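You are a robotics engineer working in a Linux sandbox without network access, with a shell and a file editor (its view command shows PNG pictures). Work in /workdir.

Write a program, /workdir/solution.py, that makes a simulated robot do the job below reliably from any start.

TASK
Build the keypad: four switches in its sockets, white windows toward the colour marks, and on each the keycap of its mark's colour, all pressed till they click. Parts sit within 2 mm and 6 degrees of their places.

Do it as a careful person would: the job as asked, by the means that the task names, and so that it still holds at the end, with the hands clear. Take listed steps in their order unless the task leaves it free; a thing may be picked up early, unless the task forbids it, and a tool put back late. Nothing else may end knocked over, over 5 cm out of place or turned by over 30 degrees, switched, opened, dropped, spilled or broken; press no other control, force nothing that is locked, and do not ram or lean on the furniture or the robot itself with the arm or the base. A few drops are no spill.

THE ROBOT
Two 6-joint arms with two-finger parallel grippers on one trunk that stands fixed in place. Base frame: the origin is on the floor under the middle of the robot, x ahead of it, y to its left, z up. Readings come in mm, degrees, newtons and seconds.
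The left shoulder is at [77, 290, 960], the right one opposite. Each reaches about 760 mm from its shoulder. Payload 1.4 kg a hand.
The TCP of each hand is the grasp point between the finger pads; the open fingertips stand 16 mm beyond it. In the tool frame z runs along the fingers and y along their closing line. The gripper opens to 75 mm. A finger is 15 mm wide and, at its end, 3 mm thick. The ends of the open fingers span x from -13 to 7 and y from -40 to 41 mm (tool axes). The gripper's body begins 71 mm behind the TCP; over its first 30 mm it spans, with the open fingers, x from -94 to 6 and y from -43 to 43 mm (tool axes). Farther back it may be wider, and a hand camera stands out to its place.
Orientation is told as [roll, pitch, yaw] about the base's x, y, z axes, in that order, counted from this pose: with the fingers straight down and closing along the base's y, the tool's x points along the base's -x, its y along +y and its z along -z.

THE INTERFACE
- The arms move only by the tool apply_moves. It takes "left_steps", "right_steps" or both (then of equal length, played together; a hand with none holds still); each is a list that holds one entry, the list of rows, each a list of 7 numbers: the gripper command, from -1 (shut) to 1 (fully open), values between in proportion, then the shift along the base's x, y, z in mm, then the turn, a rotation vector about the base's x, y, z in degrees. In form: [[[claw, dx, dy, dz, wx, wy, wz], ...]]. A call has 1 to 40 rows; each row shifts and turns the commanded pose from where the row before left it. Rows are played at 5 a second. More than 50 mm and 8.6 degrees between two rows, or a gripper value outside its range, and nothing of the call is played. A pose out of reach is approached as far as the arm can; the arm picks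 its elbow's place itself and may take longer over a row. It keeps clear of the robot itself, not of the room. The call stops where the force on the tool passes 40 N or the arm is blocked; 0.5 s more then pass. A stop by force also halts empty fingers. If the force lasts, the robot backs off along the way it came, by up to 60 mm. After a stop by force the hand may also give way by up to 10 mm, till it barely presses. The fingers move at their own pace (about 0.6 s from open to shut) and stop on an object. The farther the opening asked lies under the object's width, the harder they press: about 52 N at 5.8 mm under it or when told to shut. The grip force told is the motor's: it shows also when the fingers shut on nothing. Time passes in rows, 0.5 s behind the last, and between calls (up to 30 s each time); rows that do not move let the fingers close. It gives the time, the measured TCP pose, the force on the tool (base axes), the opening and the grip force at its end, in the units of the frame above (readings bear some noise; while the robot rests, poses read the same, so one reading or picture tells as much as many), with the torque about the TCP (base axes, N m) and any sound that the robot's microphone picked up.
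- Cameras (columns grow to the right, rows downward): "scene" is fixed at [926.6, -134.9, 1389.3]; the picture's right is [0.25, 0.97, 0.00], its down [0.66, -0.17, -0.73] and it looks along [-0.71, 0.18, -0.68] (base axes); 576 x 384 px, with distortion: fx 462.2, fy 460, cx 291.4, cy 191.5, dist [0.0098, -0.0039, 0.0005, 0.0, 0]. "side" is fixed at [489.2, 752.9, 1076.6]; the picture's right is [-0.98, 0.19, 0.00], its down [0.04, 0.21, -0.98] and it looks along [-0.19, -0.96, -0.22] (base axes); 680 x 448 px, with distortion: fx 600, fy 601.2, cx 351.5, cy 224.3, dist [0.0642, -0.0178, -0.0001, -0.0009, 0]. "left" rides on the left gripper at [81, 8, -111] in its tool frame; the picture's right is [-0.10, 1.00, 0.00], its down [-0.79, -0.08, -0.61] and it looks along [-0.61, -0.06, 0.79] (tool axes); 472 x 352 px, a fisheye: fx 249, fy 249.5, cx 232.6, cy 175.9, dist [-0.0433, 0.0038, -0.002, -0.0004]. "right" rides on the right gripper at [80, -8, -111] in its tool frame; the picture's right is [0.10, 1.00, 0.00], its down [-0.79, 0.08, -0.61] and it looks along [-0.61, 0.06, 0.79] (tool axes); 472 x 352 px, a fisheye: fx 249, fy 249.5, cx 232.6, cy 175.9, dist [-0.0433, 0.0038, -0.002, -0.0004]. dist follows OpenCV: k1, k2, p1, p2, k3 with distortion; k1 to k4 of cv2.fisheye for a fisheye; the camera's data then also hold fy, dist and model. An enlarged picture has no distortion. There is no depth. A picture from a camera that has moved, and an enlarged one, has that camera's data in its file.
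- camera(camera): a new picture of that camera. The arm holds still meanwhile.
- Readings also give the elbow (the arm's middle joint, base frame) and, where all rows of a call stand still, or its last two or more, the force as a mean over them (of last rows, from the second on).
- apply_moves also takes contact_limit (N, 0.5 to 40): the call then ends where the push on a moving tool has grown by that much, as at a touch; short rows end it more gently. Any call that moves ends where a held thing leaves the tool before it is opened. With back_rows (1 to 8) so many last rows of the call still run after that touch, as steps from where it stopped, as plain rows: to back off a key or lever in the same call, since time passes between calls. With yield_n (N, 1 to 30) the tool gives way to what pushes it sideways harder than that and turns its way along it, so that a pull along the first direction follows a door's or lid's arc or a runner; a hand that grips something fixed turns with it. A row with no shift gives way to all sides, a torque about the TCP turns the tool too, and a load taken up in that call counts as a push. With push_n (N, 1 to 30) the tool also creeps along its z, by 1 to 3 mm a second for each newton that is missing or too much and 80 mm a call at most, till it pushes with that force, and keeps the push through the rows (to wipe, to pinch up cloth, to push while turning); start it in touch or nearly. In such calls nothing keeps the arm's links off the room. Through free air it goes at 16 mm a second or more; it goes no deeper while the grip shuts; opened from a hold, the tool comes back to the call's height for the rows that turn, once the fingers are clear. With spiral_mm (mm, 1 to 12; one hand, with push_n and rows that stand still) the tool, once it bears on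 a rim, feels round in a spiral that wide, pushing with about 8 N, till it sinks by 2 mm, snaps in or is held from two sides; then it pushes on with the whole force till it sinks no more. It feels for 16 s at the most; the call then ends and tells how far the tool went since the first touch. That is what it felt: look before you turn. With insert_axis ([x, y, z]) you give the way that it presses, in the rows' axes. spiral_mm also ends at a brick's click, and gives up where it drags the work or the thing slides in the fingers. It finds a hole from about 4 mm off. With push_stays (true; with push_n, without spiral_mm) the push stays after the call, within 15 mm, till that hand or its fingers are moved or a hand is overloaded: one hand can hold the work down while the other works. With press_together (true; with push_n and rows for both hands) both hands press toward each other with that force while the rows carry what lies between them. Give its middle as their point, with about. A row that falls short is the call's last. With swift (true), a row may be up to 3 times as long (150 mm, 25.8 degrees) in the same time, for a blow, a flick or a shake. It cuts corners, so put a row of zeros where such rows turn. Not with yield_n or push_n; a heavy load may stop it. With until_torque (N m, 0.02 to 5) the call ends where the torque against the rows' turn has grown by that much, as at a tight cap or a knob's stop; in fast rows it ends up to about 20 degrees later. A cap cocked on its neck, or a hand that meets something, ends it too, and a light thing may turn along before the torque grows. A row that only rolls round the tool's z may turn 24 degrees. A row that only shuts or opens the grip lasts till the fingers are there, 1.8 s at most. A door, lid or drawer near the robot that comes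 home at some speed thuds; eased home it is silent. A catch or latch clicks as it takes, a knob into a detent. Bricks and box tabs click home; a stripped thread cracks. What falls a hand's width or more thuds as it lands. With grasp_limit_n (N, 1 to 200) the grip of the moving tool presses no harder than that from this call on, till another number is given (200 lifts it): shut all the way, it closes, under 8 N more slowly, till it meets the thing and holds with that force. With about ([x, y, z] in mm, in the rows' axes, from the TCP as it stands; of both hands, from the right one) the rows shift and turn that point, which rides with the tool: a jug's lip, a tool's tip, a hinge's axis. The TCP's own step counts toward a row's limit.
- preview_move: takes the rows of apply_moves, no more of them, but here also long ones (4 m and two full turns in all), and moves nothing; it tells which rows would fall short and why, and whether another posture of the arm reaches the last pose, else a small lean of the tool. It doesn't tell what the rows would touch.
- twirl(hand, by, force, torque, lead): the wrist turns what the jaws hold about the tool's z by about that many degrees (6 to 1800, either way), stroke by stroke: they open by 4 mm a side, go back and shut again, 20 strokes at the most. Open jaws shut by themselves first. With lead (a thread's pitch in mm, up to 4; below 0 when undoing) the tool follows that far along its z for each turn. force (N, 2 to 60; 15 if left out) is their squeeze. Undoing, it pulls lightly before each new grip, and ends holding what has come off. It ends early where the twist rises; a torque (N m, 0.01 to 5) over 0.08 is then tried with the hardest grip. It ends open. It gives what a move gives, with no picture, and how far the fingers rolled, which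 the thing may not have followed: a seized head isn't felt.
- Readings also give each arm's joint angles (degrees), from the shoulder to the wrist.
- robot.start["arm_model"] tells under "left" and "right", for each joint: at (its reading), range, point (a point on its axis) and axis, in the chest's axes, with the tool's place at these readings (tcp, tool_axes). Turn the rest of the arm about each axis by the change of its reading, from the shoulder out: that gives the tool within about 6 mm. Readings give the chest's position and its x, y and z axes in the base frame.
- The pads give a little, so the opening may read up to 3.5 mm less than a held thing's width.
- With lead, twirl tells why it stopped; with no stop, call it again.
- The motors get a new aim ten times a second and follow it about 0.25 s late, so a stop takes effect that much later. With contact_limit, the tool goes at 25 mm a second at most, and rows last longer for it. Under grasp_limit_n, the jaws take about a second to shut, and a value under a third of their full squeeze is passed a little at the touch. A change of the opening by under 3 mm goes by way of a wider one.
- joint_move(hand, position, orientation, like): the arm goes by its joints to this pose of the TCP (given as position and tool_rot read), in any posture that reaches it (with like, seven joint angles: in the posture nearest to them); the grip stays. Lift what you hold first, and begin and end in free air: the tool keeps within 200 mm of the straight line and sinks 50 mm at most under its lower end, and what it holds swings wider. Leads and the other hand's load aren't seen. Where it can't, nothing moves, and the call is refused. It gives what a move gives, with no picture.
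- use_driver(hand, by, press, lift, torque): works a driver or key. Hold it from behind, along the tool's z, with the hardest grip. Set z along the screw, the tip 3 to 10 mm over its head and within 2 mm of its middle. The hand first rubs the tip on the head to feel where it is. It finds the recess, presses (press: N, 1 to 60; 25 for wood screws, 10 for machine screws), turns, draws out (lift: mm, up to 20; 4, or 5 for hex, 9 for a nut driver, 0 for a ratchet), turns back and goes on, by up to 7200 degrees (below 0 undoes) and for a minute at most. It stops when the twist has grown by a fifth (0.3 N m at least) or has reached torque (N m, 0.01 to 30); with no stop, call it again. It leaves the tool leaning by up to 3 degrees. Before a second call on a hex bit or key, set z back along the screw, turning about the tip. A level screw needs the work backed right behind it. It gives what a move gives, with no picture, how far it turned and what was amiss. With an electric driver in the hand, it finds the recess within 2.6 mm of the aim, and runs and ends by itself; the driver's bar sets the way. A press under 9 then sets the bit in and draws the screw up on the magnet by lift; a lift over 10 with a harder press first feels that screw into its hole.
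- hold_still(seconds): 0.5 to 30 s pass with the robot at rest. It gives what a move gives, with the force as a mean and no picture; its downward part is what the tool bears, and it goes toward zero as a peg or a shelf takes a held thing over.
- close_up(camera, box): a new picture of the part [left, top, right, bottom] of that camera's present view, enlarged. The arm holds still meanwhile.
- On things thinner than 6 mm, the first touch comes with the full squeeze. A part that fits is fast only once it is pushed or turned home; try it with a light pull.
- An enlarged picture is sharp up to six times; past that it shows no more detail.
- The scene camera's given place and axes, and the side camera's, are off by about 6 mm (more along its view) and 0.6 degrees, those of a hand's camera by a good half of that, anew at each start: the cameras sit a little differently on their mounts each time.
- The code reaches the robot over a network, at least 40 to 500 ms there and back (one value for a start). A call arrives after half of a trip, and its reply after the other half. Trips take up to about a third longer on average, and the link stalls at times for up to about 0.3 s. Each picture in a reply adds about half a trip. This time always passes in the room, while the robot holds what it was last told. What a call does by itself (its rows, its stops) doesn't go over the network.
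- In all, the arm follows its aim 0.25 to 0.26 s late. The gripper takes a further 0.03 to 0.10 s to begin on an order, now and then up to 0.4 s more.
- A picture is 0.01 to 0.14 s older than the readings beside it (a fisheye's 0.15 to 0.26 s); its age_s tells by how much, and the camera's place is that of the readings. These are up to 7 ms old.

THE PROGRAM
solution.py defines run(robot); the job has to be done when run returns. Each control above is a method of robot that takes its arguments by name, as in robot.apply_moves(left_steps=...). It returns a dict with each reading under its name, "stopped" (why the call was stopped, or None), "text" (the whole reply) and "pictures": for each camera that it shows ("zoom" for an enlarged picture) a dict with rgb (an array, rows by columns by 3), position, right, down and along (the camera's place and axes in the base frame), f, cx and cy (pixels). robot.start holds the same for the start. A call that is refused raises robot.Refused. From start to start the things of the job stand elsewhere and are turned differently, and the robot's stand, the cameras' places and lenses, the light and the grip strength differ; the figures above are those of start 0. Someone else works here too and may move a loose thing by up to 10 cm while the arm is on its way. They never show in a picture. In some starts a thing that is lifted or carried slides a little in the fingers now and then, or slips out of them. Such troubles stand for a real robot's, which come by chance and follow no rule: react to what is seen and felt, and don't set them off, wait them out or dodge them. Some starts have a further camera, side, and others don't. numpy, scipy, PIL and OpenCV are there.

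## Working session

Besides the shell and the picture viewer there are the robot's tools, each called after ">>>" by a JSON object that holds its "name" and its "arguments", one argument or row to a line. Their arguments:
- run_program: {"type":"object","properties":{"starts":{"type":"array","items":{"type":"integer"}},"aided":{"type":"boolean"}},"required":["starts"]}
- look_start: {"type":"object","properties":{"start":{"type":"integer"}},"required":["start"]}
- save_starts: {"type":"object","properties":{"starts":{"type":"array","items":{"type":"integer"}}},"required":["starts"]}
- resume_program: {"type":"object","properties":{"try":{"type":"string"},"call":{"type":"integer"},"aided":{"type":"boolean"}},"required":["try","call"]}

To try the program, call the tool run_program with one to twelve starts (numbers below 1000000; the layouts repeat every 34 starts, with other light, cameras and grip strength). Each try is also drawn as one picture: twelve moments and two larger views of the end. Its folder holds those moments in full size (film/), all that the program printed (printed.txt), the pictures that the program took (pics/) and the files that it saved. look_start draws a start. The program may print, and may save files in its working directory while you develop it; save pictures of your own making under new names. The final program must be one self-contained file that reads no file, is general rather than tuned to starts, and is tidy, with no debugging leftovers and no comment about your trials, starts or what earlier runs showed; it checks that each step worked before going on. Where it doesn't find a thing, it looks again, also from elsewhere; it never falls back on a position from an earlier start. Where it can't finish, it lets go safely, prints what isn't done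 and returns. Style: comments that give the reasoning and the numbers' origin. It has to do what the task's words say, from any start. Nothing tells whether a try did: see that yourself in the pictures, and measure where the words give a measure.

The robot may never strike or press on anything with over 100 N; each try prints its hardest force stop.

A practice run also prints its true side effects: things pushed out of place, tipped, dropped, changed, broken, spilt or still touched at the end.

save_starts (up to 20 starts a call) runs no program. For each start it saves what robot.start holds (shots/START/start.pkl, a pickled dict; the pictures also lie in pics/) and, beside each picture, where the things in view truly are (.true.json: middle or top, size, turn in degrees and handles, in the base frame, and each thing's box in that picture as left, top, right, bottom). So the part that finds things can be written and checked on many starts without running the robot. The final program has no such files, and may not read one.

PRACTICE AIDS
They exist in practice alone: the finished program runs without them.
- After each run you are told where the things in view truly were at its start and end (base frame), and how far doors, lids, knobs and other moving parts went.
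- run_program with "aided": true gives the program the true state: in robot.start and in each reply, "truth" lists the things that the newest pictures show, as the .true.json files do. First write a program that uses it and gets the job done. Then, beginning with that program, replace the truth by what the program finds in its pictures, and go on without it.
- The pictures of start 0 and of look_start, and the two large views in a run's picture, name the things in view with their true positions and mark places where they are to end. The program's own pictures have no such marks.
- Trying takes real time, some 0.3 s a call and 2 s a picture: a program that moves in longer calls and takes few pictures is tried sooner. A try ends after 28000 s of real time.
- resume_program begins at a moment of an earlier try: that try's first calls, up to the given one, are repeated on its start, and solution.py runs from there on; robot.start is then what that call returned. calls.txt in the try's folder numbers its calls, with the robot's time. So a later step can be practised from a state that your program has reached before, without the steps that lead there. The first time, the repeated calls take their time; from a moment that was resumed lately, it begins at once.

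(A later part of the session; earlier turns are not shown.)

```bash
cd /workdir; cat src/1_pose.py src/2_shapes.py src/3_picture.py
```

```text
"""Build the keypad: four switches into the sockets, then the four keycaps onto them.

The arms' readings are off by millimetres and degrees, more than a socket allows. So every
grasp and every insertion is steered by the camera on the hand: models of the fingers, the
part and the case are fitted to the edges in enlarged pictures, and the hand moves by the
difference. Units are millimetres, degrees and newtons; a pose is a 4 x 4 matrix.
"""
from dataclasses import dataclass
from itertools import product

import cv2
import numpy as np
from numpy.linalg import inv, norm
from scipy.ndimage import gaussian_filter1d
from scipy.spatial import ConvexHull
from scipy.spatial.transform import Rotation


class Setback(Exception):
    """A step did not work; the message says what was seen or felt."""


# ------------------------------------------------------------------------------------ poses

def shift(x=0.0, y=0.0, z=0.0):
    pose = np.eye(4)
    pose[:3, 3] = x, y, z
    return pose


def turn(x=0.0, y=0.0, z=0.0):
    """The pose that turns by a rotation vector."""
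    pose = np.eye(4)
    pose[:3, :3] = cv2.Rodrigues(np.radians([x, y, z]))[0]
    return pose


def place(pose):
    return pose[..., :3, 3]


def apply(pose, points):
    """Carry rows of points through a pose, or through a whole stack of poses."""
    return np.asarray(points, float) @ pose[..., :3, :3].swapaxes(-1, -2) + pose[..., None, :3, 3]


def nudge(pose, step):
    """Shift a pose by step[:3] and turn it about its own origin by step[3:], in outer axes."""
    moved = turn(*step[3:]) @ pose
    moved[:3, 3] = place(pose) + step[:3]
    return moved


def gap(start, end):
    """The step with which nudge() takes one pose to the other."""
    rotation = Rotation.from_matrix(end[:3, :3] @ start[:3, :3].T)
    return np.r_[place(end) - place(start), np.degrees(rotation.as_rotvec())]


def heading(pose):
    return np.degrees(np.arctan2(pose[1, 0], pose[0, 0]))


def tilt(pose):
    return np.degrees(np.arccos(np.clip(pose[..., 2, 2], -1, 1)))


# ----------------------------------------------------------------------------------- shapes
# Switches, caps and sockets are of the common MX kind. Sizes that this does not settle, and
# those of the fingers, were measured in enlarged pictures.

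class Solid:
    """A convex piece of one colour."""

    def __init__(self, colour, *corners):
        self.colour = colour
        self.points = np.vstack(corners).astype(float)
        self.planes = np.unique(ConvexHull(self.points).equations.round(5), axis=0)


def ring(half_x, half_y, z, radius=0.0, x=0.0, y=0.0):
    """Points round a level rectangle with rounded corners."""
    angles = np.radians(np.add.outer([0, 90, 180, 270], [0, 30, 60, 90] if radius else [45]).ravel())
    corners = np.repeat([[1, 1], [-1, 1], [-1, -1], [1, -1]], len(angles) // 4, axis=0)
    flat = corners * [half_x - radius, half_y - radius] + radius * np.c_[np.cos(angles), np.sin(angles)]
    return np.c_[flat + [x, y], np.full(len(angles), z)]


def patch(colour, half_x, half_y, radius, x, y):
    return Solid(colour, ring(half_x, half_y, 0, radius, x, y), ring(half_x, half_y, 0.01, radius, x, y))


def placed(solids, pose):
    return [(solid, pose) for solid in solids]


HUES = ("yellow", "blue", "red", "green")

# The case's origin is the middle of its top; x runs along the row, y toward the marks.
CASE_HEIGHT = 18.0
KEY_X = (np.arange(4) - 1.5) * 19.05
SOCKET_Y, MARK_Y = -6.68, 13.77


def case_shape(marks):
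    solids = [Solid("case", ring(49.6, 23.6, 0, 4), ring(50, 24, -0.4, 4), ring(50, 24, -17, 4))]
    for x, colour in zip(KEY_X, marks):
        solids += [patch("socket", 7.04, 7.04, 0, x, SOCKET_Y), patch(colour, 7.04, 5.52, 2, x, MARK_Y)]
    return solids


# A switch's origin is under its flange, which ends on the case's top; its window faces +y.
SWITCH_SHAPE = [
    Solid("housing", ring(5.85, 5.85, -5, 0.5), ring(6.85, 6.85, -4, 0.8), ring(6.85, 6.85, 0, 0.8)),
    Solid("housing", ring(7.78, 7.78, 0, 0.8), ring(7.78, 7.78, 1.1, 0.8)),
    Solid("housing", ring(7.09, 7.09, 1, 1), ring(7.02, 7.02, 4.46, 1), ring(6.24, 6.24, 6.6, 1)),
    Solid("housing", ring(1.2, 1.2, -8.2, 1.2), ring(1.95, 1.95, -7.3, 1.95), ring(1.95, 1.95, -5, 1.95)),
    Solid("window", ring(4.1, 1.78, 6.68, y=5.4), ring(4.1, 0.1, 2.69, y=7.08)),
    Solid("stem", ring(3.55, 2.63, 6.6), ring(3.55, 2.63, 6.92)),
    Solid("stem", ring(2.05, 0.6, 6.92), ring(2.05, 0.6, 10.33)),
    Solid("stem", ring(0.6, 2.05, 6.92), ring(0.6, 2.05, 10.33)),
]


def cap_shape(colour):
    """A cap's origin is the middle of its lower rim."""
    return [Solid(colour, ring(9, 9, 0, 1), ring(8.87, 8.87, 4.33, 1.25), ring(8.05, 8.05, 8.85, 1.5))]


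# The hand's own frame has its origin between the fingertips and z up along the fingers, which
# close along y. The camera stands out toward -x, the fingers widen toward +x.
TOOL_IN_HAND = shift(z=16) @ turn(y=180)


def finger_shape(opening):
    """The lower 32 mm of both fingers, and above them a rough bound of what else they hide."""
    sections = [(0, -4.6, 5, 2.44, 0.3), (0.4, -5.6, 6.2, 3.09, 1), (1.6, -6, 7.8, 3.34, 1.24), (32, -6, 36, 8.74, 1.24)]
    blade = [(x, y, z) for z, front, back, thick, r in sections
             for x, y in ((back, 1.2), (back, thick), (front, 1.2), (front, thick - r),
                          (front + 0.3 * r, thick - 0.3 * r), (front + r, thick))]
    pad = [(x, y, z) for y in (0, 1.3) for x, z in ((-5.1, 0.4), (6, 0.4), (32.5, 32), (-5.1, 32))]
    root = [(x, y, z) for z, back, thick in ((28, 34, 9.4), (76, 94, 34)) for x in (-7, back) for y in (-1, thick)]
    return [Solid(colour, (np.array(points) + [0, opening / 2, 0]) * [1, side, 1])
            for side in (1, -1) for colour, points in (("finger", blade), ("finger", pad), ("hidden", root))]


@dataclass(eq=False)
class Kind:
    """A sort of part. Heights are those of its origin, or counted from it."""
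    name: str
    colours: tuple  # by which it is spotted
    solids: list
    width: float    # between the fingers
    tips: float     # how low the fingertips reach on it when it is upright
    middle: float   # where they take it when it is not
    seat: float     # height over the case's top when home
    rim: float      # the same when it has missed and stands on top
    rests: tuple    # tilts at which it can lie on the table
    releases: tuple  # tilts at which it may be let go on the way to righting it
    sides: tuple    # headings at which it looks different

    def __post_init__(self):
        self.points = np.vstack([solid.points for solid in self.solids])

    def resting(self, x, y, z, rotation):
        """Its pose when it lies at (x, y), turned so, on a surface at height z."""
        return shift(x, y, z - apply(rotation, self.points)[:, 2].min()) @ rotation


SWITCH = Kind("switch", ("housing", "stem"), SWITCH_SHAPE, width=15.6, tips=-1.6, middle=0.5, seat=0, rim=5,
              rests=(0, 35, 78, 103, 142, 180), releases=(0, 35, 78, 103), sides=(0, 90, 180, 270))
CAPS = {hue: Kind(hue + " keycap", (hue,), cap_shape(hue), width=18, tips=1.6, middle=5, seat=6.5, rim=10.3,
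                  rests=(0, 93, 180), releases=(0, 40, 105), sides=(0,)) for hue in HUES}


@dataclass(eq=False)
class Part:
    kind: Kind
    pose: np.ndarray


# --------------------------------------------------------------------------------- pictures
# Colours are given as multiples of the table's RGB in the same picture, which takes out the
# exposure and the colour cast.
COLOURS = {
    "table": (1, 1, 1), "case": (0.82, 0.95, 1), "socket": (0.15, 0.28, 0.19), "housing": (0.2, 0.2, 0.21),
    "window": (1.07, 1.27, 1.33), "stem": (0.78, 0.41, 0.12), "finger": (0.34, 0.38, 0.4),
    "yellow": (1.13, 1.08, 0.23), "blue": (0.26, 0.56, 1.08), "red": (0.91, 0.31, 0.29), "green": (0.27, 0.82, 0.47),
}
STRONG = HUES + ("stem",)
TABLE_TINT = np.array([0.22, -0.15])  # log(R/G) and log(B/G) of the pink top, as a first guess


def colour_features(rgb):
    """Brightness and two tints, each in units of its spread over a shaded surface."""
    logs = np.log(np.asarray(rgb, np.float32) + 0.08)
    red, green, blue = np.moveaxis(logs, -1, 0)
    return np.stack([logs.mean(-1) / 0.35, (red - green) / 0.17, (blue - green) / 0.2], -1)


def mismatch(features, colour):
    """0 for that very colour, over 1 for another. A strong colour is known in the hand's shadow too."""
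    shades = ((1, 0), (0.5, 0.7), (0.25, 1.5)) if colour in STRONG else ((1, 0),)
    return np.log1p(np.min([((features - colour_features(np.multiply(light, COLOURS[colour]))) ** 2).sum(-1) + odds
                            for light, odds in shades], axis=0) / 3)


def grain(features):
    """The run of the edges in a picture: cosine and sine of twice their angle, fading where they are faint."""
    dx, dy = (cv2.Sobel(features, -1, *order) / 8 for order in ((1, 0), (0, 1)))
    xx, yy, xy = ((a * b).sum(-1, keepdims=True) for a, b in ((dx, dx), (dy, dy), (dx, dy)))
    return np.dstack([xx - yy, 2 * xy]) / (xx + yy + 0.1)


def edge_filter(inside, outside):
    """RGB weights that step by 1 across the edge between two colours, how plain that edge is, and
    the strong inside colour's brightness if the step is to be taken relative to that (else 0)."""
    a, b = np.array(COLOURS[inside]), np.array(COLOURS[outside])
    by_hue = inside in STRONG and outside not in STRONG
    weights = a - b
    if by_hue or (inside, outside) == ("case", "table"):
        weights = a - b * (a @ b) / (b @ b)  # blind to shadows on the ground beside the thing
    strength = weights @ (a - b)
    return np.r_[weights / strength, min(1, 2 * np.sqrt(strength)), by_hue * a.mean()]


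@dataclass
class Fit:
    pose: np.ndarray
    share: float        # of the visible outline, the part that lies on an edge of the picture
    spread: np.ndarray  # covariance of the pose, as a step for nudge()


class Picture:
    """An enlarged picture, which has no distortion, taken from a known pose."""

    def __init__(self, data, pose, fingers, tint):
        self.pose, self.fingers = pose, fingers
        self.to_camera = inv(pose)
        self.focal, self.centre = data["f"], np.array([data["cx"], data["cy"]])
        rgb = cv2.GaussianBlur(data["rgb"].astype(np.float32), (0, 0), 0.7)
        self.size = np.array(rgb.shape[1::-1])
        samples = cv2.blur(rgb, (6, 6))[::6, ::6].reshape(-1, 3) + 1
        samples = samples[samples[:, 1] > 0.4 * np.percentile(samples[:, 1], 90)]
        tints = np.log(samples[:, [0, 2]] / samples[:, [1]])
        for _ in range(3):  # the grey case lies 0.15 from the table's tint, so half of that parts them
            distance = norm(tints - tint, axis=1)
            on_table = distance <= max(0.08, np.percentile(distance, 2))
            tint = np.median(tints[on_table], axis=0)
        self.tint = tint
        self.image = rgb / (np.median(samples[on_table, 1]) * np.exp([tint[0], 0, tint[1]])).astype(np.float32)

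    def project(self, points):
        local = apply(self.to_camera, points)
        return local[..., :2] / np.maximum(local[..., 2:], 1) * self.focal + self.centre

    def shows(self, pixels, border=6):
        return ((pixels > border) & (pixels < self.size - 1 - border)).all(-1)

    def sample(self, pixels):
        return cv2.remap(self.image, pixels.astype(np.float32), None, cv2.INTER_LINEAR, borderMode=cv2.BORDER_REPLICATE)

    def cast(self, scene, pixels):
        """For each pixel, the index of the nearest (solid, pose) of the scene there, or -1."""
        rays = np.c_[(pixels - self.centre) / self.focal, np.ones(len(pixels))]
        nearest, which = np.full(len(rays), np.inf), np.full(len(rays), -1)
        for index, (solid, pose) in enumerate(scene):
            corners = self.project(apply(pose, solid.points))
            near = np.flatnonzero(((pixels >= corners.min(0)) & (pixels <= corners.max(0))).all(1))
            if len(near):
                local = self.to_camera @ pose
                normals = solid.planes[:, :3] @ local[:3, :3].T
                slope = rays[near] @ normals.T
                depth = (normals @ place(local) - solid.planes[:, 3]) / np.where(slope == 0, 1e-9, slope)
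                enter, leave = np.where(slope < 0, depth, 0).max(1), np.where(slope >= 0, depth, np.inf).min(1)
                hit = (enter < leave) & (enter < nearest[near])
                nearest[near[hit]], which[near[hit]] = enter[hit], index
        return which

    def labels(self, scene, pixels):
        """The colour that the scene should show at each pixel."""
        names = np.array([solid.colour for solid, _ in scene] + ["table"])
        return names[self.cast(scene, pixels.reshape(-1, 2))].reshape(pixels.shape[:-1])

    def outline(self, solids, pose, others):
        """Points 3 px apart where a solid should meet another colour, their normals, and the filters."""
        scene = placed(solids, pose) + self.fingers + list(others)
        points, normals, owners = [], [], []
        for index, solid in enumerate(solids):
            corners = apply(pose, solid.points)
            pixels = self.project(corners)
            first = cv2.convexHull(pixels.astype(np.float32), returnPoints=False)[:, 0]
            second = np.roll(first, -1)
            sides = pixels[second] - pixels[first]
            lengths = norm(sides, axis=1) + 1e-9
            ends = np.r_[0, np.cumsum(lengths)]
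            along = np.arange(1.5, min(ends[-1], 4000), 3)
            side = np.searchsorted(ends, along) - 1
            part = ((along - ends[side]) / lengths[side])[:, None]
            on_side = corners[first[side]] * (1 - part) + corners[second[side]] * part
            # Blur rounds sharp corners off, so the 2 px next to them are left out.
            sharp = (np.roll(sides, 1, 0) * sides).sum(1) < 0.6 * lengths * np.roll(lengths, 1)
            keep = ~(sharp[side] & (along - ends[side] < 2) | np.roll(sharp, -1)[side] & (ends[side + 1] - along < 2))
            if solid.colour == "socket":  # the far rim has the pale inner wall under it and shows no clean edge
                outward = np.cross(corners[second[side]] - corners[first[side]], pose[:3, 2])
                outward *= np.sign((outward * (on_side - corners.mean(0))).sum(1, keepdims=True))
                sight = place(self.pose) - on_side
                keep &= (outward * sight).sum(1) > -0.03 * norm(outward, axis=1) * sight[:, 2]
            points.append(on_side[keep])
            normals.append((sides[side, ::-1] * [1, -1] / lengths[side, None])[keep])
            owners.append(np.full(keep.sum(), index))
        points, normals, owners = map(np.concatenate, (points, normals, owners))
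        pixels = self.project(points)
        probes = pixels + normals * np.array([-0.3, -2.5, 0.7, 3])[:, None, None]
        hits = self.cast(scene, probes.reshape(-1, 2)).reshape(4, -1)
        inside, deep, outside, far = np.array([solid.colour for solid, _ in scene] + ["table"])[hits]
        clean = ((hits[0] == owners) & (deep == inside) & (outside != inside) & (far == outside)
                 & (inside != "hidden") & (outside != "hidden") & self.shows(pixels))
        pairs = list(zip(inside[clean], outside[clean]))
        filters = {pair: edge_filter(*pair) for pair in set(pairs)}
        return points[clean], normals[clean], np.array([filters[pair] for pair in pairs])

    def edges(self, pixels, normals, filters, reach):
        """How far along each normal the picture's edge lies, and a weight from 0 to 1."""
        offsets = np.arange(-reach - 3, reach + 3.01, 0.5)
        lines = pixels[:, None] + normals[:, None] * offsets[:, None]
        sideways = (normals[:, ::-1] * [1, -1])[:, None]
        profiles = sum(self.sample(lines + k * sideways) for k in (-1, 0, 1)) / 3
        levels, usual = (profiles * filters[:, None, :3]).sum(-1), filters[:, 4:]
        # The crease between a lit face and a shaded one steps in level too, but not in purity.
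        purity = levels * np.where(usual > 0, (usual + 0.05) / (profiles.mean(-1) + 0.05), 1)
        level, purity, rgb, features = (-2 * gaussian_filter1d(values, 1.6, axis=1, order=1)[:, 5:-5]
                                        for values in (levels, purity, profiles, colour_features(profiles)))
        # Glare can give a face any colour, so an edge of any kind counts too. A full step of the right kind gives 0.28.
        plain = np.maximum(purity, 0) + 0.12 * np.tanh(norm(features, axis=-1) / 0.35) ** 2 * np.where(purity < -0.04, 0.6, 1)
        offsets, rows = offsets[5:-5], np.arange(len(pixels))
        best = (plain * np.exp(-0.5 * (offsets / reach) ** 2))[:, 1:-1].argmax(1) + 1
        steps = np.where(purity[rows, best, None] > 0.06, level, norm(rgb, axis=-1))
        for _ in range(3):  # climb to the steepest place, from which the measures above stray a little
            climb = (steps[rows, best + 1] > steps[rows, best]) * 1 - (steps[rows, best - 1] > steps[rows, best])
            best = np.clip(best + climb, 1, len(offsets) - 2)
        before, peak, after = (steps[rows, best + k] for k in (-1, 0, 1))
        between = np.clip(0.5 * (before - after) / np.minimum(before - 2 * peak + after, -1e-6), -1, 1)
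        weights = np.clip(plain[rows, best] / 0.2, 0, 1) ** 2 * (peak >= np.maximum(before, after))
        return offsets[best] + 0.5 * between, weights

    def fit(self, solids, expected, slack, others=(), start=None, axes=None, reaches=(8, 6, 4, 3, 2, 2)):
        """Lay the solids' outline on the picture's edges.

        slack is how far the pose may plausibly lie from the expected one: three shifts and
        three turns, along the axes of the pose `axes` or else the base's.
        """
        frame = np.kron(np.eye(2), np.eye(3) if axes is None else axes[:3, :3])
        stiffness = frame @ np.diag(1 / np.square(slack)) @ frame.T
        pose = expected if start is None else start
        for reach in reaches:
            points, normals, filters = self.outline(solids, pose, others)
            if len(points) < 20:
                return Fit(pose, 0, inv(stiffness))
            offsets, weights = self.edges(self.project(points), normals, filters, reach)
            local = apply(self.to_camera, points)
            per_mm = np.c_[normals, -(normals * local[:, :2]).sum(1) / local[:, 2]] * self.focal / local[:, 2:]
            per_mm = per_mm @ self.to_camera[:3, :3]
            slopes = np.c_[per_mm, np.radians(np.cross(points - place(pose), per_mm))]
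            step, strain = np.zeros(6), stiffness @ gap(expected, pose)
            for _ in range(5):  # least squares that ever less heed the points which disagree
                misses = offsets - slopes @ step
                heed = weights * filters[:, 3] / (1 + (4 * misses / reach) ** 2) / (reach / 2) ** 2
                information = slopes.T * heed @ slopes + stiffness
                step = np.linalg.solve(information, slopes.T @ (heed * offsets) - strain)
            pose = nudge(pose, step)
        on_edge = (abs(offsets - slopes @ step) < 1.2) & (weights > 0.08)
        return Fit(pose, np.average(on_edge, weights=filters[:, 3]), inv(information))

    def slide(self, solids, poses, reach, others=()):
        """Slide each pose across the view, by up to reach, to where its colours suit the picture best.

        Returns (score, pose) pairs, the best first. The score is what a pixel of the thing gains
        on average over being taken for background: about 1 for the thing, under 0 for bare table.
        """
        per_mm = self.focal / apply(self.to_camera, [place(poses[0])])[0, 2]
        cell = int(np.clip(per_mm / 2, 2, 5))  # pixels are pooled to about half a millimetre
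        columns, rows = self.size // cell

        def grid(low, high):
            return (np.stack(np.meshgrid(*map(np.arange, low, high)), -1) + 0.5) * cell - 0.5

        pooled = cv2.resize(self.image[:rows * cell, :columns * cell], (columns, rows), interpolation=cv2.INTER_AREA)
        features = colour_features(pooled)
        behind = self.labels(self.fingers + list(others), grid((0, 0), (columns, rows)))
        free = ~np.isin(behind, ("finger", "hidden"))
        background = np.minimum(mismatch(features, "table"), 1.2)
        for colour in set(np.unique(behind[free])) - {"table"}:
            background = np.where(behind == colour, np.minimum(background, mismatch(features, colour)), background)
        colours = sorted({solid.colour for solid in solids} - {"hidden"})
        gains = [(background - mismatch(features, colour)) * free for colour in colours]
        clear = cv2.erode(free.astype(np.uint8), np.ones((5, 5)))
        # A part has about a third as many cells along its edges as within them; both are to count alike.
        gains += [3 * cv2.GaussianBlur(layer * clear, (0, 0), 0.7) for layer in np.moveaxis(grain(features), -1, 0)]
        cells = int(reach * per_mm / cell)
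        border = cells + 60
        gains = [np.pad(gain, border).astype(np.float32) for gain in gains]
        palette = colour_features([COLOURS.get(solid.colour, COLOURS["finger"]) for solid in solids] + [COLOURS["table"]])
        names = np.array([solid.colour for solid in solids] + ["table"])
        found, area = [], 1
        for pose in poses:
            pixels = self.project(apply(pose, np.vstack([solid.points for solid in solids]))) // cell
            low, high = np.clip([pixels.min(0) - 2, pixels.max(0) + 2], -60, [columns + 59, rows + 59]).astype(int)
            centres = grid(low, high + 1)
            which = self.cast(placed(solids, pose), centres.reshape(-1, 2)).reshape(centres.shape[:2])
            layers = [names[which] == colour for colour in colours] + list(np.moveaxis(grain(palette[which]), -1, 0))
            (left, top), (right, bottom) = low + border - cells, high + border + cells + 1
            scores = sum(cv2.matchTemplate(gain[top:bottom, left:right], layer.astype(np.float32), cv2.TM_CCORR)
                         for gain, layer in zip(gains, layers))
            _, score, _, corner = cv2.minMaxLoc(scores)
            across = self.pose[:3, :2] @ (np.array(corner) - cells) * cell / per_mm
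            found.append((score, shift(*across) @ pose))
            area += np.sum(layers[:-2]) / len(poses)
        return sorted([(score / area, pose) for score, pose in found], key=lambda pair: -pair[0])
```

```bash
cd /workdir; cat src/4_arm.py src/5_bench.py
```

```text
# ------------------------------------------------------------------------------------- arms

class Kinematics:
    """One arm's six joints, from robot.start["arm_model"]."""

    # From the same model: where the wrist's two last axes cross in the hand's frame, the links
    # from the base axis outward, and the elbow's reading when the arm is straight.
    WRIST = np.array([44.2, 0, 182.2])
    SHOULDER_OUT, UPPER_ARM, FOREARM, WRIST_LINK, STRAIGHT = 20, 263.9, 252.2, 74, 13.74

    def __init__(self, start, name):
        model, chest = start["arm_model"][name], np.array(start["chest position"])
        moving = [0, 1, 3, 4, 5, 6]  # the third reading belongs to no joint
        self.side = 1 if name == "left" else -1
        self.rest, self.limits = np.array(model["at"])[moving], np.array(model["range"])[moving]
        self.points, self.axes = np.array(model["point"])[moving] + chest, np.array(model["axis"])[moving]
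        self.foot = np.r_[self.points[0, :2], self.points[1, 2]]
        tool = shift(*(model["tcp"] + chest))
        tool[:3, :3] = Rotation.from_matrix(np.transpose(model["tool_axes"])).as_matrix()
        self.rest_pose = tool @ inv(TOOL_IN_HAND)

    def chain(self, angles):
        """The joints' axes, points on them, and the hand's pose at these joint angles."""
        pose, axes, points = np.eye(4), [], []
        for axis, point, angle in zip(self.axes, self.points, angles - self.rest):
            axes.append(pose[:3, :3] @ axis)
            points.append(apply(pose, [point])[0])
            pose = pose @ shift(*point) @ turn(*axis * angle) @ shift(*-point)
        return np.array(axes), np.array(points), pose @ self.rest_pose

    def angles(self, poses):
        """Joint angles, elbow up, for a pose or a stack of poses; the arm is straight for those too far."""
        x, y, z = np.moveaxis(poses[..., :3, :3] @ self.WRIST + place(poses) - self.foot, -1, 0)
        azimuth = np.arctan2(y, x)
        cos, sin = np.cos(azimuth)[..., None], np.sin(azimuth)[..., None]
        out = cos * poses[..., 0, :3] + sin * poses[..., 1, :3]
        across = cos * poses[..., 1, :3] - sin * poses[..., 0, :3]
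        up = poses[..., 2, :3]
        lean, sway = np.arctan2(-out[..., 2], up[..., 2]), np.arcsin(np.clip(-across[..., 2], -1, 1))
        roll = np.arctan2(np.cos(sway) * across[..., 0] + np.sin(sway) * (np.cos(lean) * up[..., 0] - np.sin(lean) * out[..., 0]),
                          np.cos(lean) * out[..., 0] + np.sin(lean) * up[..., 0])
        radius = np.hypot(x, y) - self.SHOULDER_OUT - self.WRIST_LINK * np.sin(lean)
        height = z + self.WRIST_LINK * np.cos(lean)
        a, b, span = self.UPPER_ARM, self.FOREARM, np.hypot(radius, height)
        bend = np.arccos(np.clip((span ** 2 - a * a - b * b) / (2 * a * b), -1, 1))
        shoulder = np.degrees(np.arctan2(radius, height) - np.arctan2(b * np.sin(bend), a + b * np.cos(bend)))
        elbow = np.degrees(bend) + self.STRAIGHT
        return np.stack([-self.side * np.degrees(azimuth), shoulder, elbow, 180 - np.degrees(lean) - shoulder - elbow,
                         90 + self.side * np.degrees(sway), self.side * np.degrees(roll)], -1)

    def margin(self, poses):
        """Degrees left to the nearest joint limit. A nearly straight elbow counts as one."""
        angles = self.angles(poses)
        room = np.minimum(angles - self.limits[:, 0], self.limits[:, 1] - angles).min(-1)
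        return np.minimum(room, (angles[..., 2] - self.STRAIGHT - 14) / 2)

    def error_slopes(self, pose):
        """How the hand's true pose (a step for nudge) changes with each term of Calibration."""
        axes, points, _ = self.chain(self.angles(pose))
        # Rough masses (kg) with their places, each borne by the joints up to the given one.
        masses = [(1.2, points[1:3].mean(0), 1), (0.9, points[2:4].mean(0), 2), (0.4, points[4], 3),
                  (0.9, apply(pose, [[35, 0, 116]])[0], 5)]
        torques = np.array([sum(axes[j] @ np.cross(at - points[j], [0, 0, -9.81e-3 * kg])
                                for kg, at, last in masses if j <= last) for j in range(6)])

        def about(axes, points):
            return np.c_[np.radians(np.cross(axes, place(pose) - points)), axes]

        joints = about(axes, points)
        return np.vstack([joints, (joints * torques[:, None])[1:5], about(np.eye(3)[:2], points[0]),
                          np.eye(3, 6), np.kron(np.eye(2), pose[:3, :3].T)]).T


class Calibration:
    """A Kalman filter for how far the hands truly lie from their readings, fed by views of the case.

    Each arm has 21 terms: 6 joint offsets, 4 joints' sag (degrees per N m), its base's tilt (2) and
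    shift (3), and a shift and turn of the hand (6). The last 4 terms are the case's x, y, z and heading.
    Means and spreads were fitted to views of the case from many postures.
    """

    MEAN = [0] * 6 + [0.01, 0.14, 0.38, 0.65] + [0, -0.66, 0, 0, -2.5] + [0] * 6
    SPREAD = [0.7, 0.7, 0.7, 2, 1.2, 2.5] + [0.08, 0.12, 0.25, 0.3] + [0.6, 0.6, 5, 2.5, 2] + [0.5] * 3 + [0.35] * 3
    NOISE = [0.8, 0.8, 0.6, 0.25, 0.25, 0.2]  # what these terms leave unexplained in one view
    TERMS = {"left": slice(0, 21), "right": slice(21, 42)}
    FIRST_HEIGHT = 750  # a work bench's usual height; the first views of the case put it right

    def __init__(self):
        self.state = np.r_[self.MEAN, self.MEAN, 0, 0, self.FIRST_HEIGHT + CASE_HEIGHT, 0]
        self.spread = np.diag(np.r_[self.SPREAD, self.SPREAD, 500, 500, 15, 180] ** 2)

    @property
    def table(self):
        return self.state[-2] - CASE_HEIGHT

    def error(self, arm, reading):
        return arm.joints.error_slopes(reading) @ self.state[self.TERMS[arm.name]]

    def loosen_case(self, millimetres):
        """The case may have slid or turned on the table."""
        self.spread[[-4, -3, -1], [-4, -3, -1]] += millimetres ** 2

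    def learn(self, arm, seen):
        """Take in a Fit of the case, made with the hand's pose as believed so far."""
        case = shift(*self.state[-4:-1]) @ turn(z=self.state[-1])
        surprise = gap(case, seen.pose)
        surprise[3:] = *gap(turn(z=heading(seen.pose)), seen.pose)[3:5], (heading(seen.pose) - self.state[-1] + 180) % 360 - 180
        hand = arm.joints.error_slopes(arm.reading)
        lever = np.radians(np.cross(hand[3:].T, place(seen.pose) - place(arm.pose))).T
        slopes = np.zeros((6, len(self.state)))
        slopes[:, self.TERMS[arm.name]] = -np.vstack([hand[:3] + lever, hand[3:]])
        slopes[[0, 1, 2, 5], [-4, -3, -2, -1]] = 1
        noise = np.diag(np.square(self.NOISE)) + seen.spread
        if surprise @ inv(slopes @ self.spread @ slopes.T + noise) @ surprise > 30:  # far beyond chance for 6 numbers
            self.loosen_case(100)
        gain = self.spread @ slopes.T @ inv(slopes @ self.spread @ slopes.T + noise)
        self.state += gain @ surprise
        self.spread -= gain @ slopes @ self.spread


class Arm:
    """Moves one hand and takes its pictures. `reading` is the hand's pose as read, `pose` as believed."""

    # The hand's lowest corners at any pitch: fingertips, gripper body and camera.
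    CORNERS = np.array([[-6, 0, 0], [6, 0, 0], [94, 43, 87], [94, -43, 87], [-100, 25, 116], [-100, -25, 116]])
    CRUISE = 50  # over the table: clears the finished keypad (34 mm) with a switch hanging from the fingers
    GRIP = 25    # newtons: half the full squeeze, and more than it takes to push a part home

    def __init__(self, robot, name, calibration):
        self.robot, self.name, self.calibration = robot, name, calibration
        self.joints = Kinematics(robot.start, name)
        self.lens = robot.start["pictures"][name]
        self.tint = TABLE_TINT
        self.claw, self.clicked = 1.0, False
        self.mishaps = []      # poses at which something went wrong
        self.mount_share = 0   # how well the fingertips were made out when the mount was measured
        self.take(robot.start)
        camera = shift(*self.lens["position"])
        camera[:3, :3] = Rotation.from_matrix(np.transpose([self.lens[key] for key in ("right", "down", "along")])).as_matrix()
        self.mount = inv(self.reading) @ camera

    def take(self, reply):
        self.reply = reply
        self.clicked |= any(word in str(reply.get("heard")) for word in ("snap", "click"))
        self.opening = reply[self.name + "_opening"]
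        self.force = np.array(reply[self.name + "_ft_force"])
        self.reading = shift(*reply[self.name + "_position"])
        self.reading[:3, :3] = Rotation.from_euler("xyz", reply[self.name + "_tool_rot"], degrees=True).as_matrix()
        self.reading = self.reading @ shift(z=-16)

    @property
    def pose(self):
        return nudge(self.reading, self.calibration.error(self, self.reading))

    def reading_for(self, pose):
        reading = pose
        for _ in range(3):
            reading = nudge(pose, -self.calibration.error(self, reading))
        return reading

    def play(self, readings, stride=30, rest=1, **options):
        """Run through poses, given as readings and counted from the present one."""
        rows, tool = [], self.reading @ TOOL_IN_HAND
        for reading in readings:
            step = gap(tool, reading @ TOOL_IN_HAND)
            count = int(np.ceil(max(norm(step[:3]) / stride, norm(step[3:]) / 8, 1)))
            rows += [[self.claw, *map(float, step / count)]] * count
            tool = reading @ TOOL_IN_HAND
        rows += [[self.claw, 0, 0, 0, 0, 0, 0]] * rest
        for first in range(0, len(rows), 40):
            self.take(self.robot.apply_moves(**{self.name + "_steps": [rows[first:first + 40]]}, **options))
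            if self.reply["stopped"]:
                raise Setback(f"the {self.name} arm stopped: {self.reply['stopped']}")

    def set_opening(self, millimetres):
        self.claw = min(1.0, millimetres / 37.5 - 1)
        self.play([], rest=3 if millimetres else 6, grasp_limit_n=self.GRIP)

    def holds(self, kind):
        return kind.width - 4 < self.opening < kind.width + 1  # the pads give by up to 3.5 mm

    def stroke(self, pose):
        """A short, slow, straight move, and time to come to rest for a picture.

        The joints stick and slip: a stroke ends about 0.5 mm off by chance, and trimming
        that by tiny steps makes it worse. So corrections are only made along with a stroke.
        """
        self.play([self.reading_for(pose)], stride=3, rest=3)

    def rise(self, millimetres, stride=6, rest=1):
        """Shift the aim straight up or down. In touch, each mm of it presses with about 1 N."""
        self.play([shift(z=millimetres) @ self.reading], stride, rest)

    def travel(self, pose):
        """Go up, across and down. The hand turns as its joints do, so the wrist never winds the wrong way."""
        floor = self.calibration.table + self.CRUISE
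        ends = np.array([self.reading_for(shift(z=max(0, floor - self.lowest(end))) @ end) for end in (self.pose, pose)])
        first, last = self.joints.angles(ends)
        path = []
        for angles in np.linspace(first, last, int(abs(last - first).max() / 6) + 3)[1:-1]:
            while self.lowest(self.joints.chain(angles)[2]) < self.lowest(ends).min() - 2:
                angles += [0, -0.3, 0, 0.3 * (angles[3] < 85), 0, 0]  # raise the shoulder, keep the hand's lean
            path.append(self.joints.chain(angles)[2])
        # A straight line stays over the table, where a part that slips out can be had again.
        straight = np.array(path)
        place(straight)[:] = np.linspace(*place(ends), len(path) + 2)[1:-1]
        if self.joints.margin(straight).min() > 0 and self.lowest(straight).min() > self.lowest(ends).min() - 5:
            path = list(straight)
        self.play([ends[0], *path, ends[1]], stride=20)
        goal = self.reading_for(pose)
        self.play([goal], stride=6, rest=3)
        if norm(place(goal) - place(self.reading)) > 8:
            raise Setback(f"the {self.name} arm fell short of where it was sent")

    def park(self):
        self.travel(shift(290, 320 * self.joints.side, self.calibration.table + 210))

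    def lowest(self, poses):
        return apply(poses, self.CORNERS)[..., 2].min(-1)

    def strain(self, poses):
        """A cost that grows near the joints' limits, and is infinite past them or at the robot's own stand."""
        margin = self.joints.margin(poses)
        fit = (margin > 2) & (apply(poses, self.CORNERS)[..., 0].min(-1) > 150)
        return np.where(fit, np.maximum(0, 12 - margin) / 4, np.inf)

    def viewpoint(self, target, distance, swing=0):
        """The easiest pose with the target in full view, from about that far and from that far round; or None."""
        bearing = np.degrees(np.arctan2(*(target - self.joints.foot)[1::-1]))
        choices = np.array(list(product(range(-90, 91, 15), range(-5, 41, 5), (1, 1.15, 1.3, 1.6, 2))))
        sight = np.array([0.34, 0, -0.94])  # 20 degrees off the fingers' line; they hide what lies past 32
        poses = np.array([shift(*target) @ turn(z=bearing + yaw) @ turn(y=-pitch)
                          @ shift(*-place(self.mount) - sight * distance * far) for yaw, pitch, far in choices])
        yaw, pitch, far = choices.T
        costs = self.strain(poses) + ((yaw - swing) / 30) ** 2 + ((pitch - 5) / 20) ** 2 + 6 * (far - 1)
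        costs[self.lowest(poses) < self.calibration.table + self.CRUISE - 5] = np.inf
        return poses[costs.argmin()] if np.isfinite(costs.min()) else None

    def look(self, points):
        """An enlarged picture that takes in these points, as far as the camera sees them."""
        lens, pose = self.lens, self.pose
        local = apply(inv(pose @ self.mount), points)
        matrix = np.array([[lens["f"], 0, lens["cx"]], [0, lens["fy"], lens["cy"]], [0, 0, 1]])
        rays = local[None, :, :2] / np.maximum(local[:, 2:], 1)
        pixels = cv2.fisheye.distortPoints(rays, matrix, np.array(lens["dist"], float))[0]
        size = np.array(lens["rgb"].shape[1::-1])
        low, high = np.clip(pixels.min(0), 0, size), np.clip(pixels.max(0), 0, size)
        half = np.clip((high - low).max() / 2, size[0] / 12, size[1] / 2)  # past six times nothing is gained
        middle = np.clip((low + high) / 2, half, size - half)
        box = [int(round(edge)) for edge in (*(middle - half), *(middle + half))]
        data = self.robot.close_up(camera=self.name, box=box)["pictures"]["zoom"]
        return Picture(data, pose @ self.mount, placed(finger_shape(self.opening), pose), self.tint)

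    def find_fingertips(self):
        """Measure where the camera truly sits on the hand, by the open fingertips before the table."""
        fingers, pose = finger_shape(self.opening), self.pose
        half = self.opening / 2 + 11
        picture = self.look(apply(pose, [[-6, -half, -6], [-6, half, -6], [-6, 0, 22]]))
        picture.fingers = []
        sight = place(pose) - place(picture.pose)  # the mount is least sure along this line
        starts = picture.slide(fingers, [shift(*sight * share) @ pose for share in np.linspace(-0.06, 0.06, 7)], 7)
        seen = max((picture.fit(fingers, pose, [5, 5, 5, 0.3, 0.3, 0.3], start=start) for _, start in starts[:4]),
                   key=lambda fit: fit.share)
        if seen.share > max(0.7, self.mount_share):
            self.mount, self.mount_share = inv(seen.pose) @ picture.pose, seen.share


# ------------------------------------------------------------------------------------ bench

def disc(radius, hole=-1):
    """A kernel that averages over a disc or a ring; radii in cells."""
    distance = np.hypot(*np.mgrid[-int(radius):int(radius) + 1, -int(radius):int(radius) + 1])
    kernel = ((distance <= radius) & (distance > hole)).astype(np.float32)
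    return kernel / kernel.sum()


class Bench:
    """What is known to lie on the table, and a map of where it is bare."""

    CORNER, CELL, CELLS = np.array([140, -340]), 2, (320, 400)  # the map spans all that the arms reach

    def __init__(self, calibration):
        self.calibration = calibration
        self.case, self.marks, self.case_solids = None, None, []
        self.seated = []  # parts that are home, with poses in the case's frame
        self.loose = []
        self.footholds = []  # places where something has lain: the table is convex, so it spans them
        self.grid = self.CORNER + self.CELL * np.moveaxis(np.indices(self.CELLS), 0, -1)
        self.bare, self.clutter, self.fresh = np.zeros((3, *self.CELLS), bool)

    def cells(self, points):
        index = np.round((points[..., :2] - self.CORNER) / self.CELL).astype(int)
        return tuple(np.moveaxis(np.clip(index, 0, np.array(self.CELLS) - 1), -1, 0))

    def on_case(self, points, margin=0):
        local = (points[..., :2] - place(self.case)[:2]) @ self.case[:2, :2]
        return (abs(local) < np.array([50, 24]) + margin).all(-1)

    def keypad(self):
        """The case with all that is home in it, as solids in the case's frame."""
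        return self.case_solids + [Solid(solid.colour, apply(part.pose, solid.points))
                                   for part in self.seated for solid in part.kind.solids]

    def scene(self, without=None):
        things = [] if self.case is None else placed(self.keypad(), self.case)
        return things + [pair for part in self.loose if part is not without for pair in placed(part.kind.solids, part.pose)]

    def from_above(self, picture, height):
        """The picture laid out on the map at a height over the table: pixels, colours, and what is in view."""
        points = np.dstack([self.grid, np.full(self.CELLS, self.calibration.table + height)])
        pixels = picture.project(points)
        sight = place(picture.pose) - points
        visible = picture.shows(pixels, 1) & (sight[..., 2] > 0.35 * norm(sight, axis=-1))  # not too grazing
        visible[visible] = picture.cast(picture.fingers, pixels[visible]) < 0
        visible = cv2.erode(visible.astype(np.uint8), np.ones((3, 3))) > 0
        return pixels, colour_features(picture.sample(np.clip(pixels, -9, 2000))), visible

    @staticmethod
    def classify(features, visible):
        names = np.array([name for name in COLOURS if name not in ("socket", "finger")])
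        misfits = np.array([mismatch(features, name) for name in names])
        return np.where(visible & (misfits.min(0) < 1.3), names[misfits.argmin(0)], "")

    def chart(self, picture):
        """Note where the picture shows bare table, and where things that are not part of the job."""
        pixels, features, visible = self.from_above(picture, 0)
        bare = visible & (norm(features[..., 1:], axis=-1) < 0.75) & (features[..., 0] > -2.6)  # its tint, even in shadow
        bare = cv2.morphologyEx(bare.astype(np.uint8), cv2.MORPH_CLOSE, np.ones((3, 3))) > 0  # specks are no obstacles
        known = np.zeros(self.CELLS, np.uint8)
        known[visible] = picture.cast(self.scene(), pixels[visible]) >= 0
        known = cv2.dilate(known, np.ones((5, 5))) > 0
        # Things hide the table behind them, so one look round's views add up; but they replace older ones.
        self.bare = self.bare & (self.fresh | ~visible) | bare
        self.fresh |= visible
        self.clutter = (self.clutter | visible & ~known) & ~self.bare
        return bare, visible

    def heights(self, without):
        """A map of how high things stand. Other things' heights aren't known; 14 mm is a middling guess."""
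        heights = 14.0 * self.clutter
        heights[self.on_case(self.grid, 1)] = CASE_HEIGHT
        for part in [Part(part.kind, self.case @ part.pose) for part in self.seated] + self.loose:
            if part is not without:
                near = norm(self.grid - place(part.pose)[:2], axis=-1) < 0.65 * part.kind.width
                top = apply(part.pose, part.kind.points)[:, 2].max() - self.calibration.table
                heights[near] = np.maximum(heights[near], top)
        return heights

    def free_spots(self, part):
        """Up to 20 places between the part and the case where it can be put down."""
        free = self.bare | (norm(self.grid - place(part.pose)[:2], axis=-1) < 24) & ~self.clutter
        room = cv2.distanceTransform((free & (self.heights(part) == 0)).astype(np.uint8), cv2.DIST_L2, 3) * self.CELL
        hull = cv2.convexHull(np.array(self.footholds, np.float32))
        spots = np.array([spot for spot in self.grid[::10, ::10].reshape(-1, 2) if room[self.cells(spot)] > 20
                          and cv2.pointPolygonTest(hull, spot.astype(float).tolist(), False) >= 0]).reshape(-1, 2)
        detour = norm(spots - place(part.pose)[:2], axis=1) + norm(spots - place(self.case)[:2], axis=1)
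        return spots[np.argsort(detour - 8 * np.minimum(room[self.cells(spots)], 36))[:20]]

    def spot_case(self, picture):
        """The likeliest pose of the case: a row of marks, one of each hue, parted by grey, with the sockets beside."""
        _, features, visible = self.from_above(picture, CASE_HEIGHT)
        labels = self.classify(features, visible)
        hues, grey, filled = ([cv2.blur(np.isin(labels, colours).astype(np.float32), (3, 3)) for colours in group]
                              for group in (HUES, [("case", "window", "table")], [("housing", "stem", *HUES)]))

        def row(shares, xs, y, rotation):
            return np.array([np.roll(shares, -np.round(rotation[:2, :2] @ [x, y] / self.CELL).astype(int), (0, 1)) for x in xs])

        best, pose = 0.15, None
        for angle in range(0, 360, 6):
            rotation = turn(z=angle)
            scores = (np.min([row(hue, KEY_X, MARK_Y, rotation).max(0) for hue in hues], axis=0)
                      * row(filled[0], KEY_X, SOCKET_Y, rotation).mean(0)
                      * row(grey[0], (-41, -19, 0, 19, 41), MARK_Y, rotation).mean(0))
            if scores.max() > best:
                best = scores.max()
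                pose = shift(*self.grid.reshape(-1, 2)[scores.argmax()], self.calibration.table + CASE_HEIGHT) @ rotation
        return pose

    def spot_parts(self, picture, kind):
        """Places where the picture shows a blot of a part's colour and size, the likeliest first."""
        pixels, features, visible = self.from_above(picture, 7)
        blots = np.isin(self.classify(features, visible), kind.colours)
        if blots.any():
            keypad = picture.labels(placed(self.keypad(), self.case), pixels[blots])
            blots[blots] = ~np.isin(keypad, kind.colours + ("socket",) * (kind is SWITCH))
        blots = blots.astype(np.float32)
        scores = cv2.filter2D(blots, -1, disc(8 / self.CELL)) - 2 * cv2.filter2D(blots, -1, disc(21 / self.CELL, 16 / self.CELL))
        places = []
        while scores.max() > 0.35 and len(places) < 10:
            places.append(self.grid.reshape(-1, 2)[scores.argmax()])
            scores[norm(self.grid - places[-1], axis=-1) < 16] = 0
        return places

    def identify(self, picture, kind, spot, reach, without=None):
        """The pose of a part of this kind that lies near the spot, upright or not; or None."""
        floor = self.calibration.table + CASE_HEIGHT * self.on_case(spot)
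        others = self.scene(without)
        best, pose = 0, None
        for tilts in (kind.rests[:1], kind.rests[1:]):
            rotations = [turn(z=yaw) @ turn(y=angle) @ turn(z=side) for angle in tilts for side in kind.sides
                         for yaw in range(0, 360 if angle % 180 else 90, 15)]
            guesses = picture.slide(kind.solids, [kind.resting(*spot, floor, rotation) for rotation in rotations], reach, others)
            for score, guess in guesses[:4 if pose is None and len(tilts) == 1 else 10]:
                lean = 1 if tilt(guess) < 1 else 4
                seen = picture.fit(kind.solids, guess, [5, 5, 4, lean, lean, 8], others)
                merit = seen.share + 0.5 * picture.slide(kind.solids, [seen.pose], 0, others)[0][0] - 0.04 * (lean > 1)
                if seen.share > 0.62 and merit > max(best, 0.85):
                    best, pose = merit, seen.pose
            if best > 1.15 and kind is SWITCH:  # plainly upright; a cap's outline is much the same on its back
                break
        return pose
```

```bash
cd /workdir; cat src/6_plan.py
```

```text
# --------------------------------------------------------------------------------- planning
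# The wrists turn by less than a circle and the table's far side is reached only with the
# fingers pitched outward. So not every part can go straight from where it lies to its seat:
# some are put down once, turned, and a switch that lies on its side is righted in steps.

PITCHES = (-26, 46)  # beyond these the gripper's body or the camera comes within 20 mm of the table
HOVER = 30           # the fingertips then pass well over the top of any part
SLACK = 10           # how much wider than the part the fingers open
EXTRA_STEP = 6       # the cost of putting a part down on the way, in the units of effort()


@dataclass
class Step:
    cost: float
    part: Part
    arm: Arm
    grasp: np.ndarray   # the hand's pose in the part's frame
    target: np.ndarray  # where the part is to go
    seat: np.ndarray    # the same in the case's frame, or None for a place on the table


def pitch_of(poses):
    return np.degrees(np.arctan2(poses[..., 2, 0], poses[..., 2, 2]))


def fingertip(pitch, height):
    """The hand's pose with its fingertips' lowest edge at that height, on the z axis when it is pitched far."""
    forward = 5 * np.clip(pitch / 30, -1, 1)
    lowest = min(np.sin(np.radians(pitch)) * (np.array([-5.6, 6.2]) + forward))
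    return shift(z=height - lowest) @ turn(y=-pitch) @ shift(x=forward)


def grasps_for(part):
    """Grasps on two opposite sides; those far from upright serve only to right a part."""
    kind = part.kind
    upright = [fingertip(pitch, kind.tips) for pitch in range(PITCHES[0] + 1, PITCHES[1], 5)]
    lying = [shift(z=kind.middle) @ turn(y=-pitch) @ shift(z=-2 * (kind is SWITCH))
             for pitch in range(PITCHES[1] + 4, 360 + PITCHES[0], 5) if tilt(part.pose) > 15]
    return np.array([turn(z=side) @ grasp for side in (0, 90, 180, 270) for grasp in upright + lying])


def effort(arm, hands, bench, heights=None, opening=0):
    """A cost for working at each of these hand poses: for strain, for pitch, and for what is in the fingers' way."""
    pitch = pitch_of(hands)
    costs = np.full(pitch.shape, np.inf)
    usable = (abs(hands[..., 2, 1]) < 0.2) & (pitch > PITCHES[0] - 2) & (pitch < PITCHES[1] + 2)
    hands, pitch = hands[usable], pitch[usable]
    cost = np.maximum(arm.strain(hands), arm.strain(shift(z=HOVER) @ hands)) + (pitch / np.where(pitch > 0, 30, 15)) ** 2
    for mishap in arm.mishaps:  # what has failed before is rather tried another way
        alike = (hands[:, :3, :3] * mishap[:3, :3]).sum((1, 2)) > 1 + 2 * np.cos(np.radians(12))
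        cost += alike & (norm(place(hands)[:, :2] - place(mishap)[:2], axis=1) < 12)
    if heights is not None:
        probes = [(x, side * (opening / 2 + y), z) for z in (0, 6, 12, 20) for x in np.linspace(-6, 6 + z, 4)
                  for y in (1, 4.5 + 0.18 * z) for side in (1, -1)]
        body = [(x, y, z) for x, z in ((-95, 116), (-70, 110), (50, 87), (94, 87)) for y in (-25, 0, 25)]
        reachable = np.isfinite(cost)
        points = apply(hands[reachable], probes + body) - [0, 0, bench.calibration.table]
        overlap = np.clip(heights[bench.cells(points)] - points[..., 2], 0, 6)
        cost[reachable] += overlap[:, :len(probes)].sum(1) / 6 + overlap[:, len(probes):].sum(1)
    costs[usable] = cost
    return costs


def stations(part, bench):
    """Poses in which the part could be put down on the table."""
    kind, up = part.kind, part.pose[2, :3]
    side = 90 * np.round(np.degrees(np.arctan2(up[1], -up[0])) / 90)  # turn(y=tilt) @ turn(z=side) lies as it does
    tilts = [angle for angle in kind.releases if angle < tilt(part.pose) + 10]
    rotations = [kind.resting(0, 0, bench.calibration.table, turn(z=yaw) @ turn(y=angle) @ turn(z=side))
                 for angle in tilts for yaw in range(0, 360, 15 if len(tilts) == 1 else 30)]
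    return np.array([shift(*spot) @ rotation for spot in bench.free_spots(part) for rotation in rotations]).reshape(-1, 4, 4)


def resting_place(step, hold, bench):
    """The easiest place to put down a part that is in the hand; failing that, where it was taken from."""
    part, places = step.part, stations(step.part, bench)
    costs = effort(step.arm, places @ inv(hold), bench, bench.heights(part), part.kind.width + SLACK) + tilt(places) / 10
    return places[costs.argmin()] if np.isfinite(costs).any() else part.pose @ step.grasp @ hold


def plan(part, keys, arms, bench):
    """The first step of the easiest way for the part into one of these keys, or None."""
    kind, grasps = part.kind, grasps_for(part)
    seats = np.array([shift(x, SOCKET_Y, kind.seat) @ turn(z=angle) for x in keys for angle in range(0, 360, 90 * len(kind.sides))])
    goals = bench.case @ seats
    heights = bench.heights(part)

    def efforts(poses, heights):  # indexed by pose, arm and grasp
        return np.stack([effort(arm, poses[:, None] @ grasps, bench, heights, kind.width + SLACK) for arm in arms], 1)

    # Seating is the finest work, so it counts most. Only across the row is there room for the fingers.
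    across = abs((goals[:, None] @ grasps)[..., :3, 1] @ bench.case[:3, 1]) > 0.9
    finish = np.where(across[:, None], 2.5 * efforts(goals, None), np.inf)
    begin = efforts(part.pose[None], heights)[0]
    targets, arrive = goals, finish
    if (begin + finish).min() > EXTRA_STEP:
        between = stations(part, bench)
        touch = efforts(between, heights)
        targets = np.concatenate([goals, between])
        for _ in range(4 if len(between) else 0):  # each round allows one more put-down
            onward = (touch + arrive.min(0)).min((1, 2))
            arrive = np.concatenate([finish, touch + onward[:, None, None] + EXTRA_STEP])
    costs = begin + arrive
    target, arm, grasp = np.unravel_index(costs.argmin(), costs.shape)
    if np.isfinite(costs.min()):
        return Step(costs.min(), part, arms[arm], grasps[grasp], targets[target], seats[target] if target < len(seats) else None)
    return None
```

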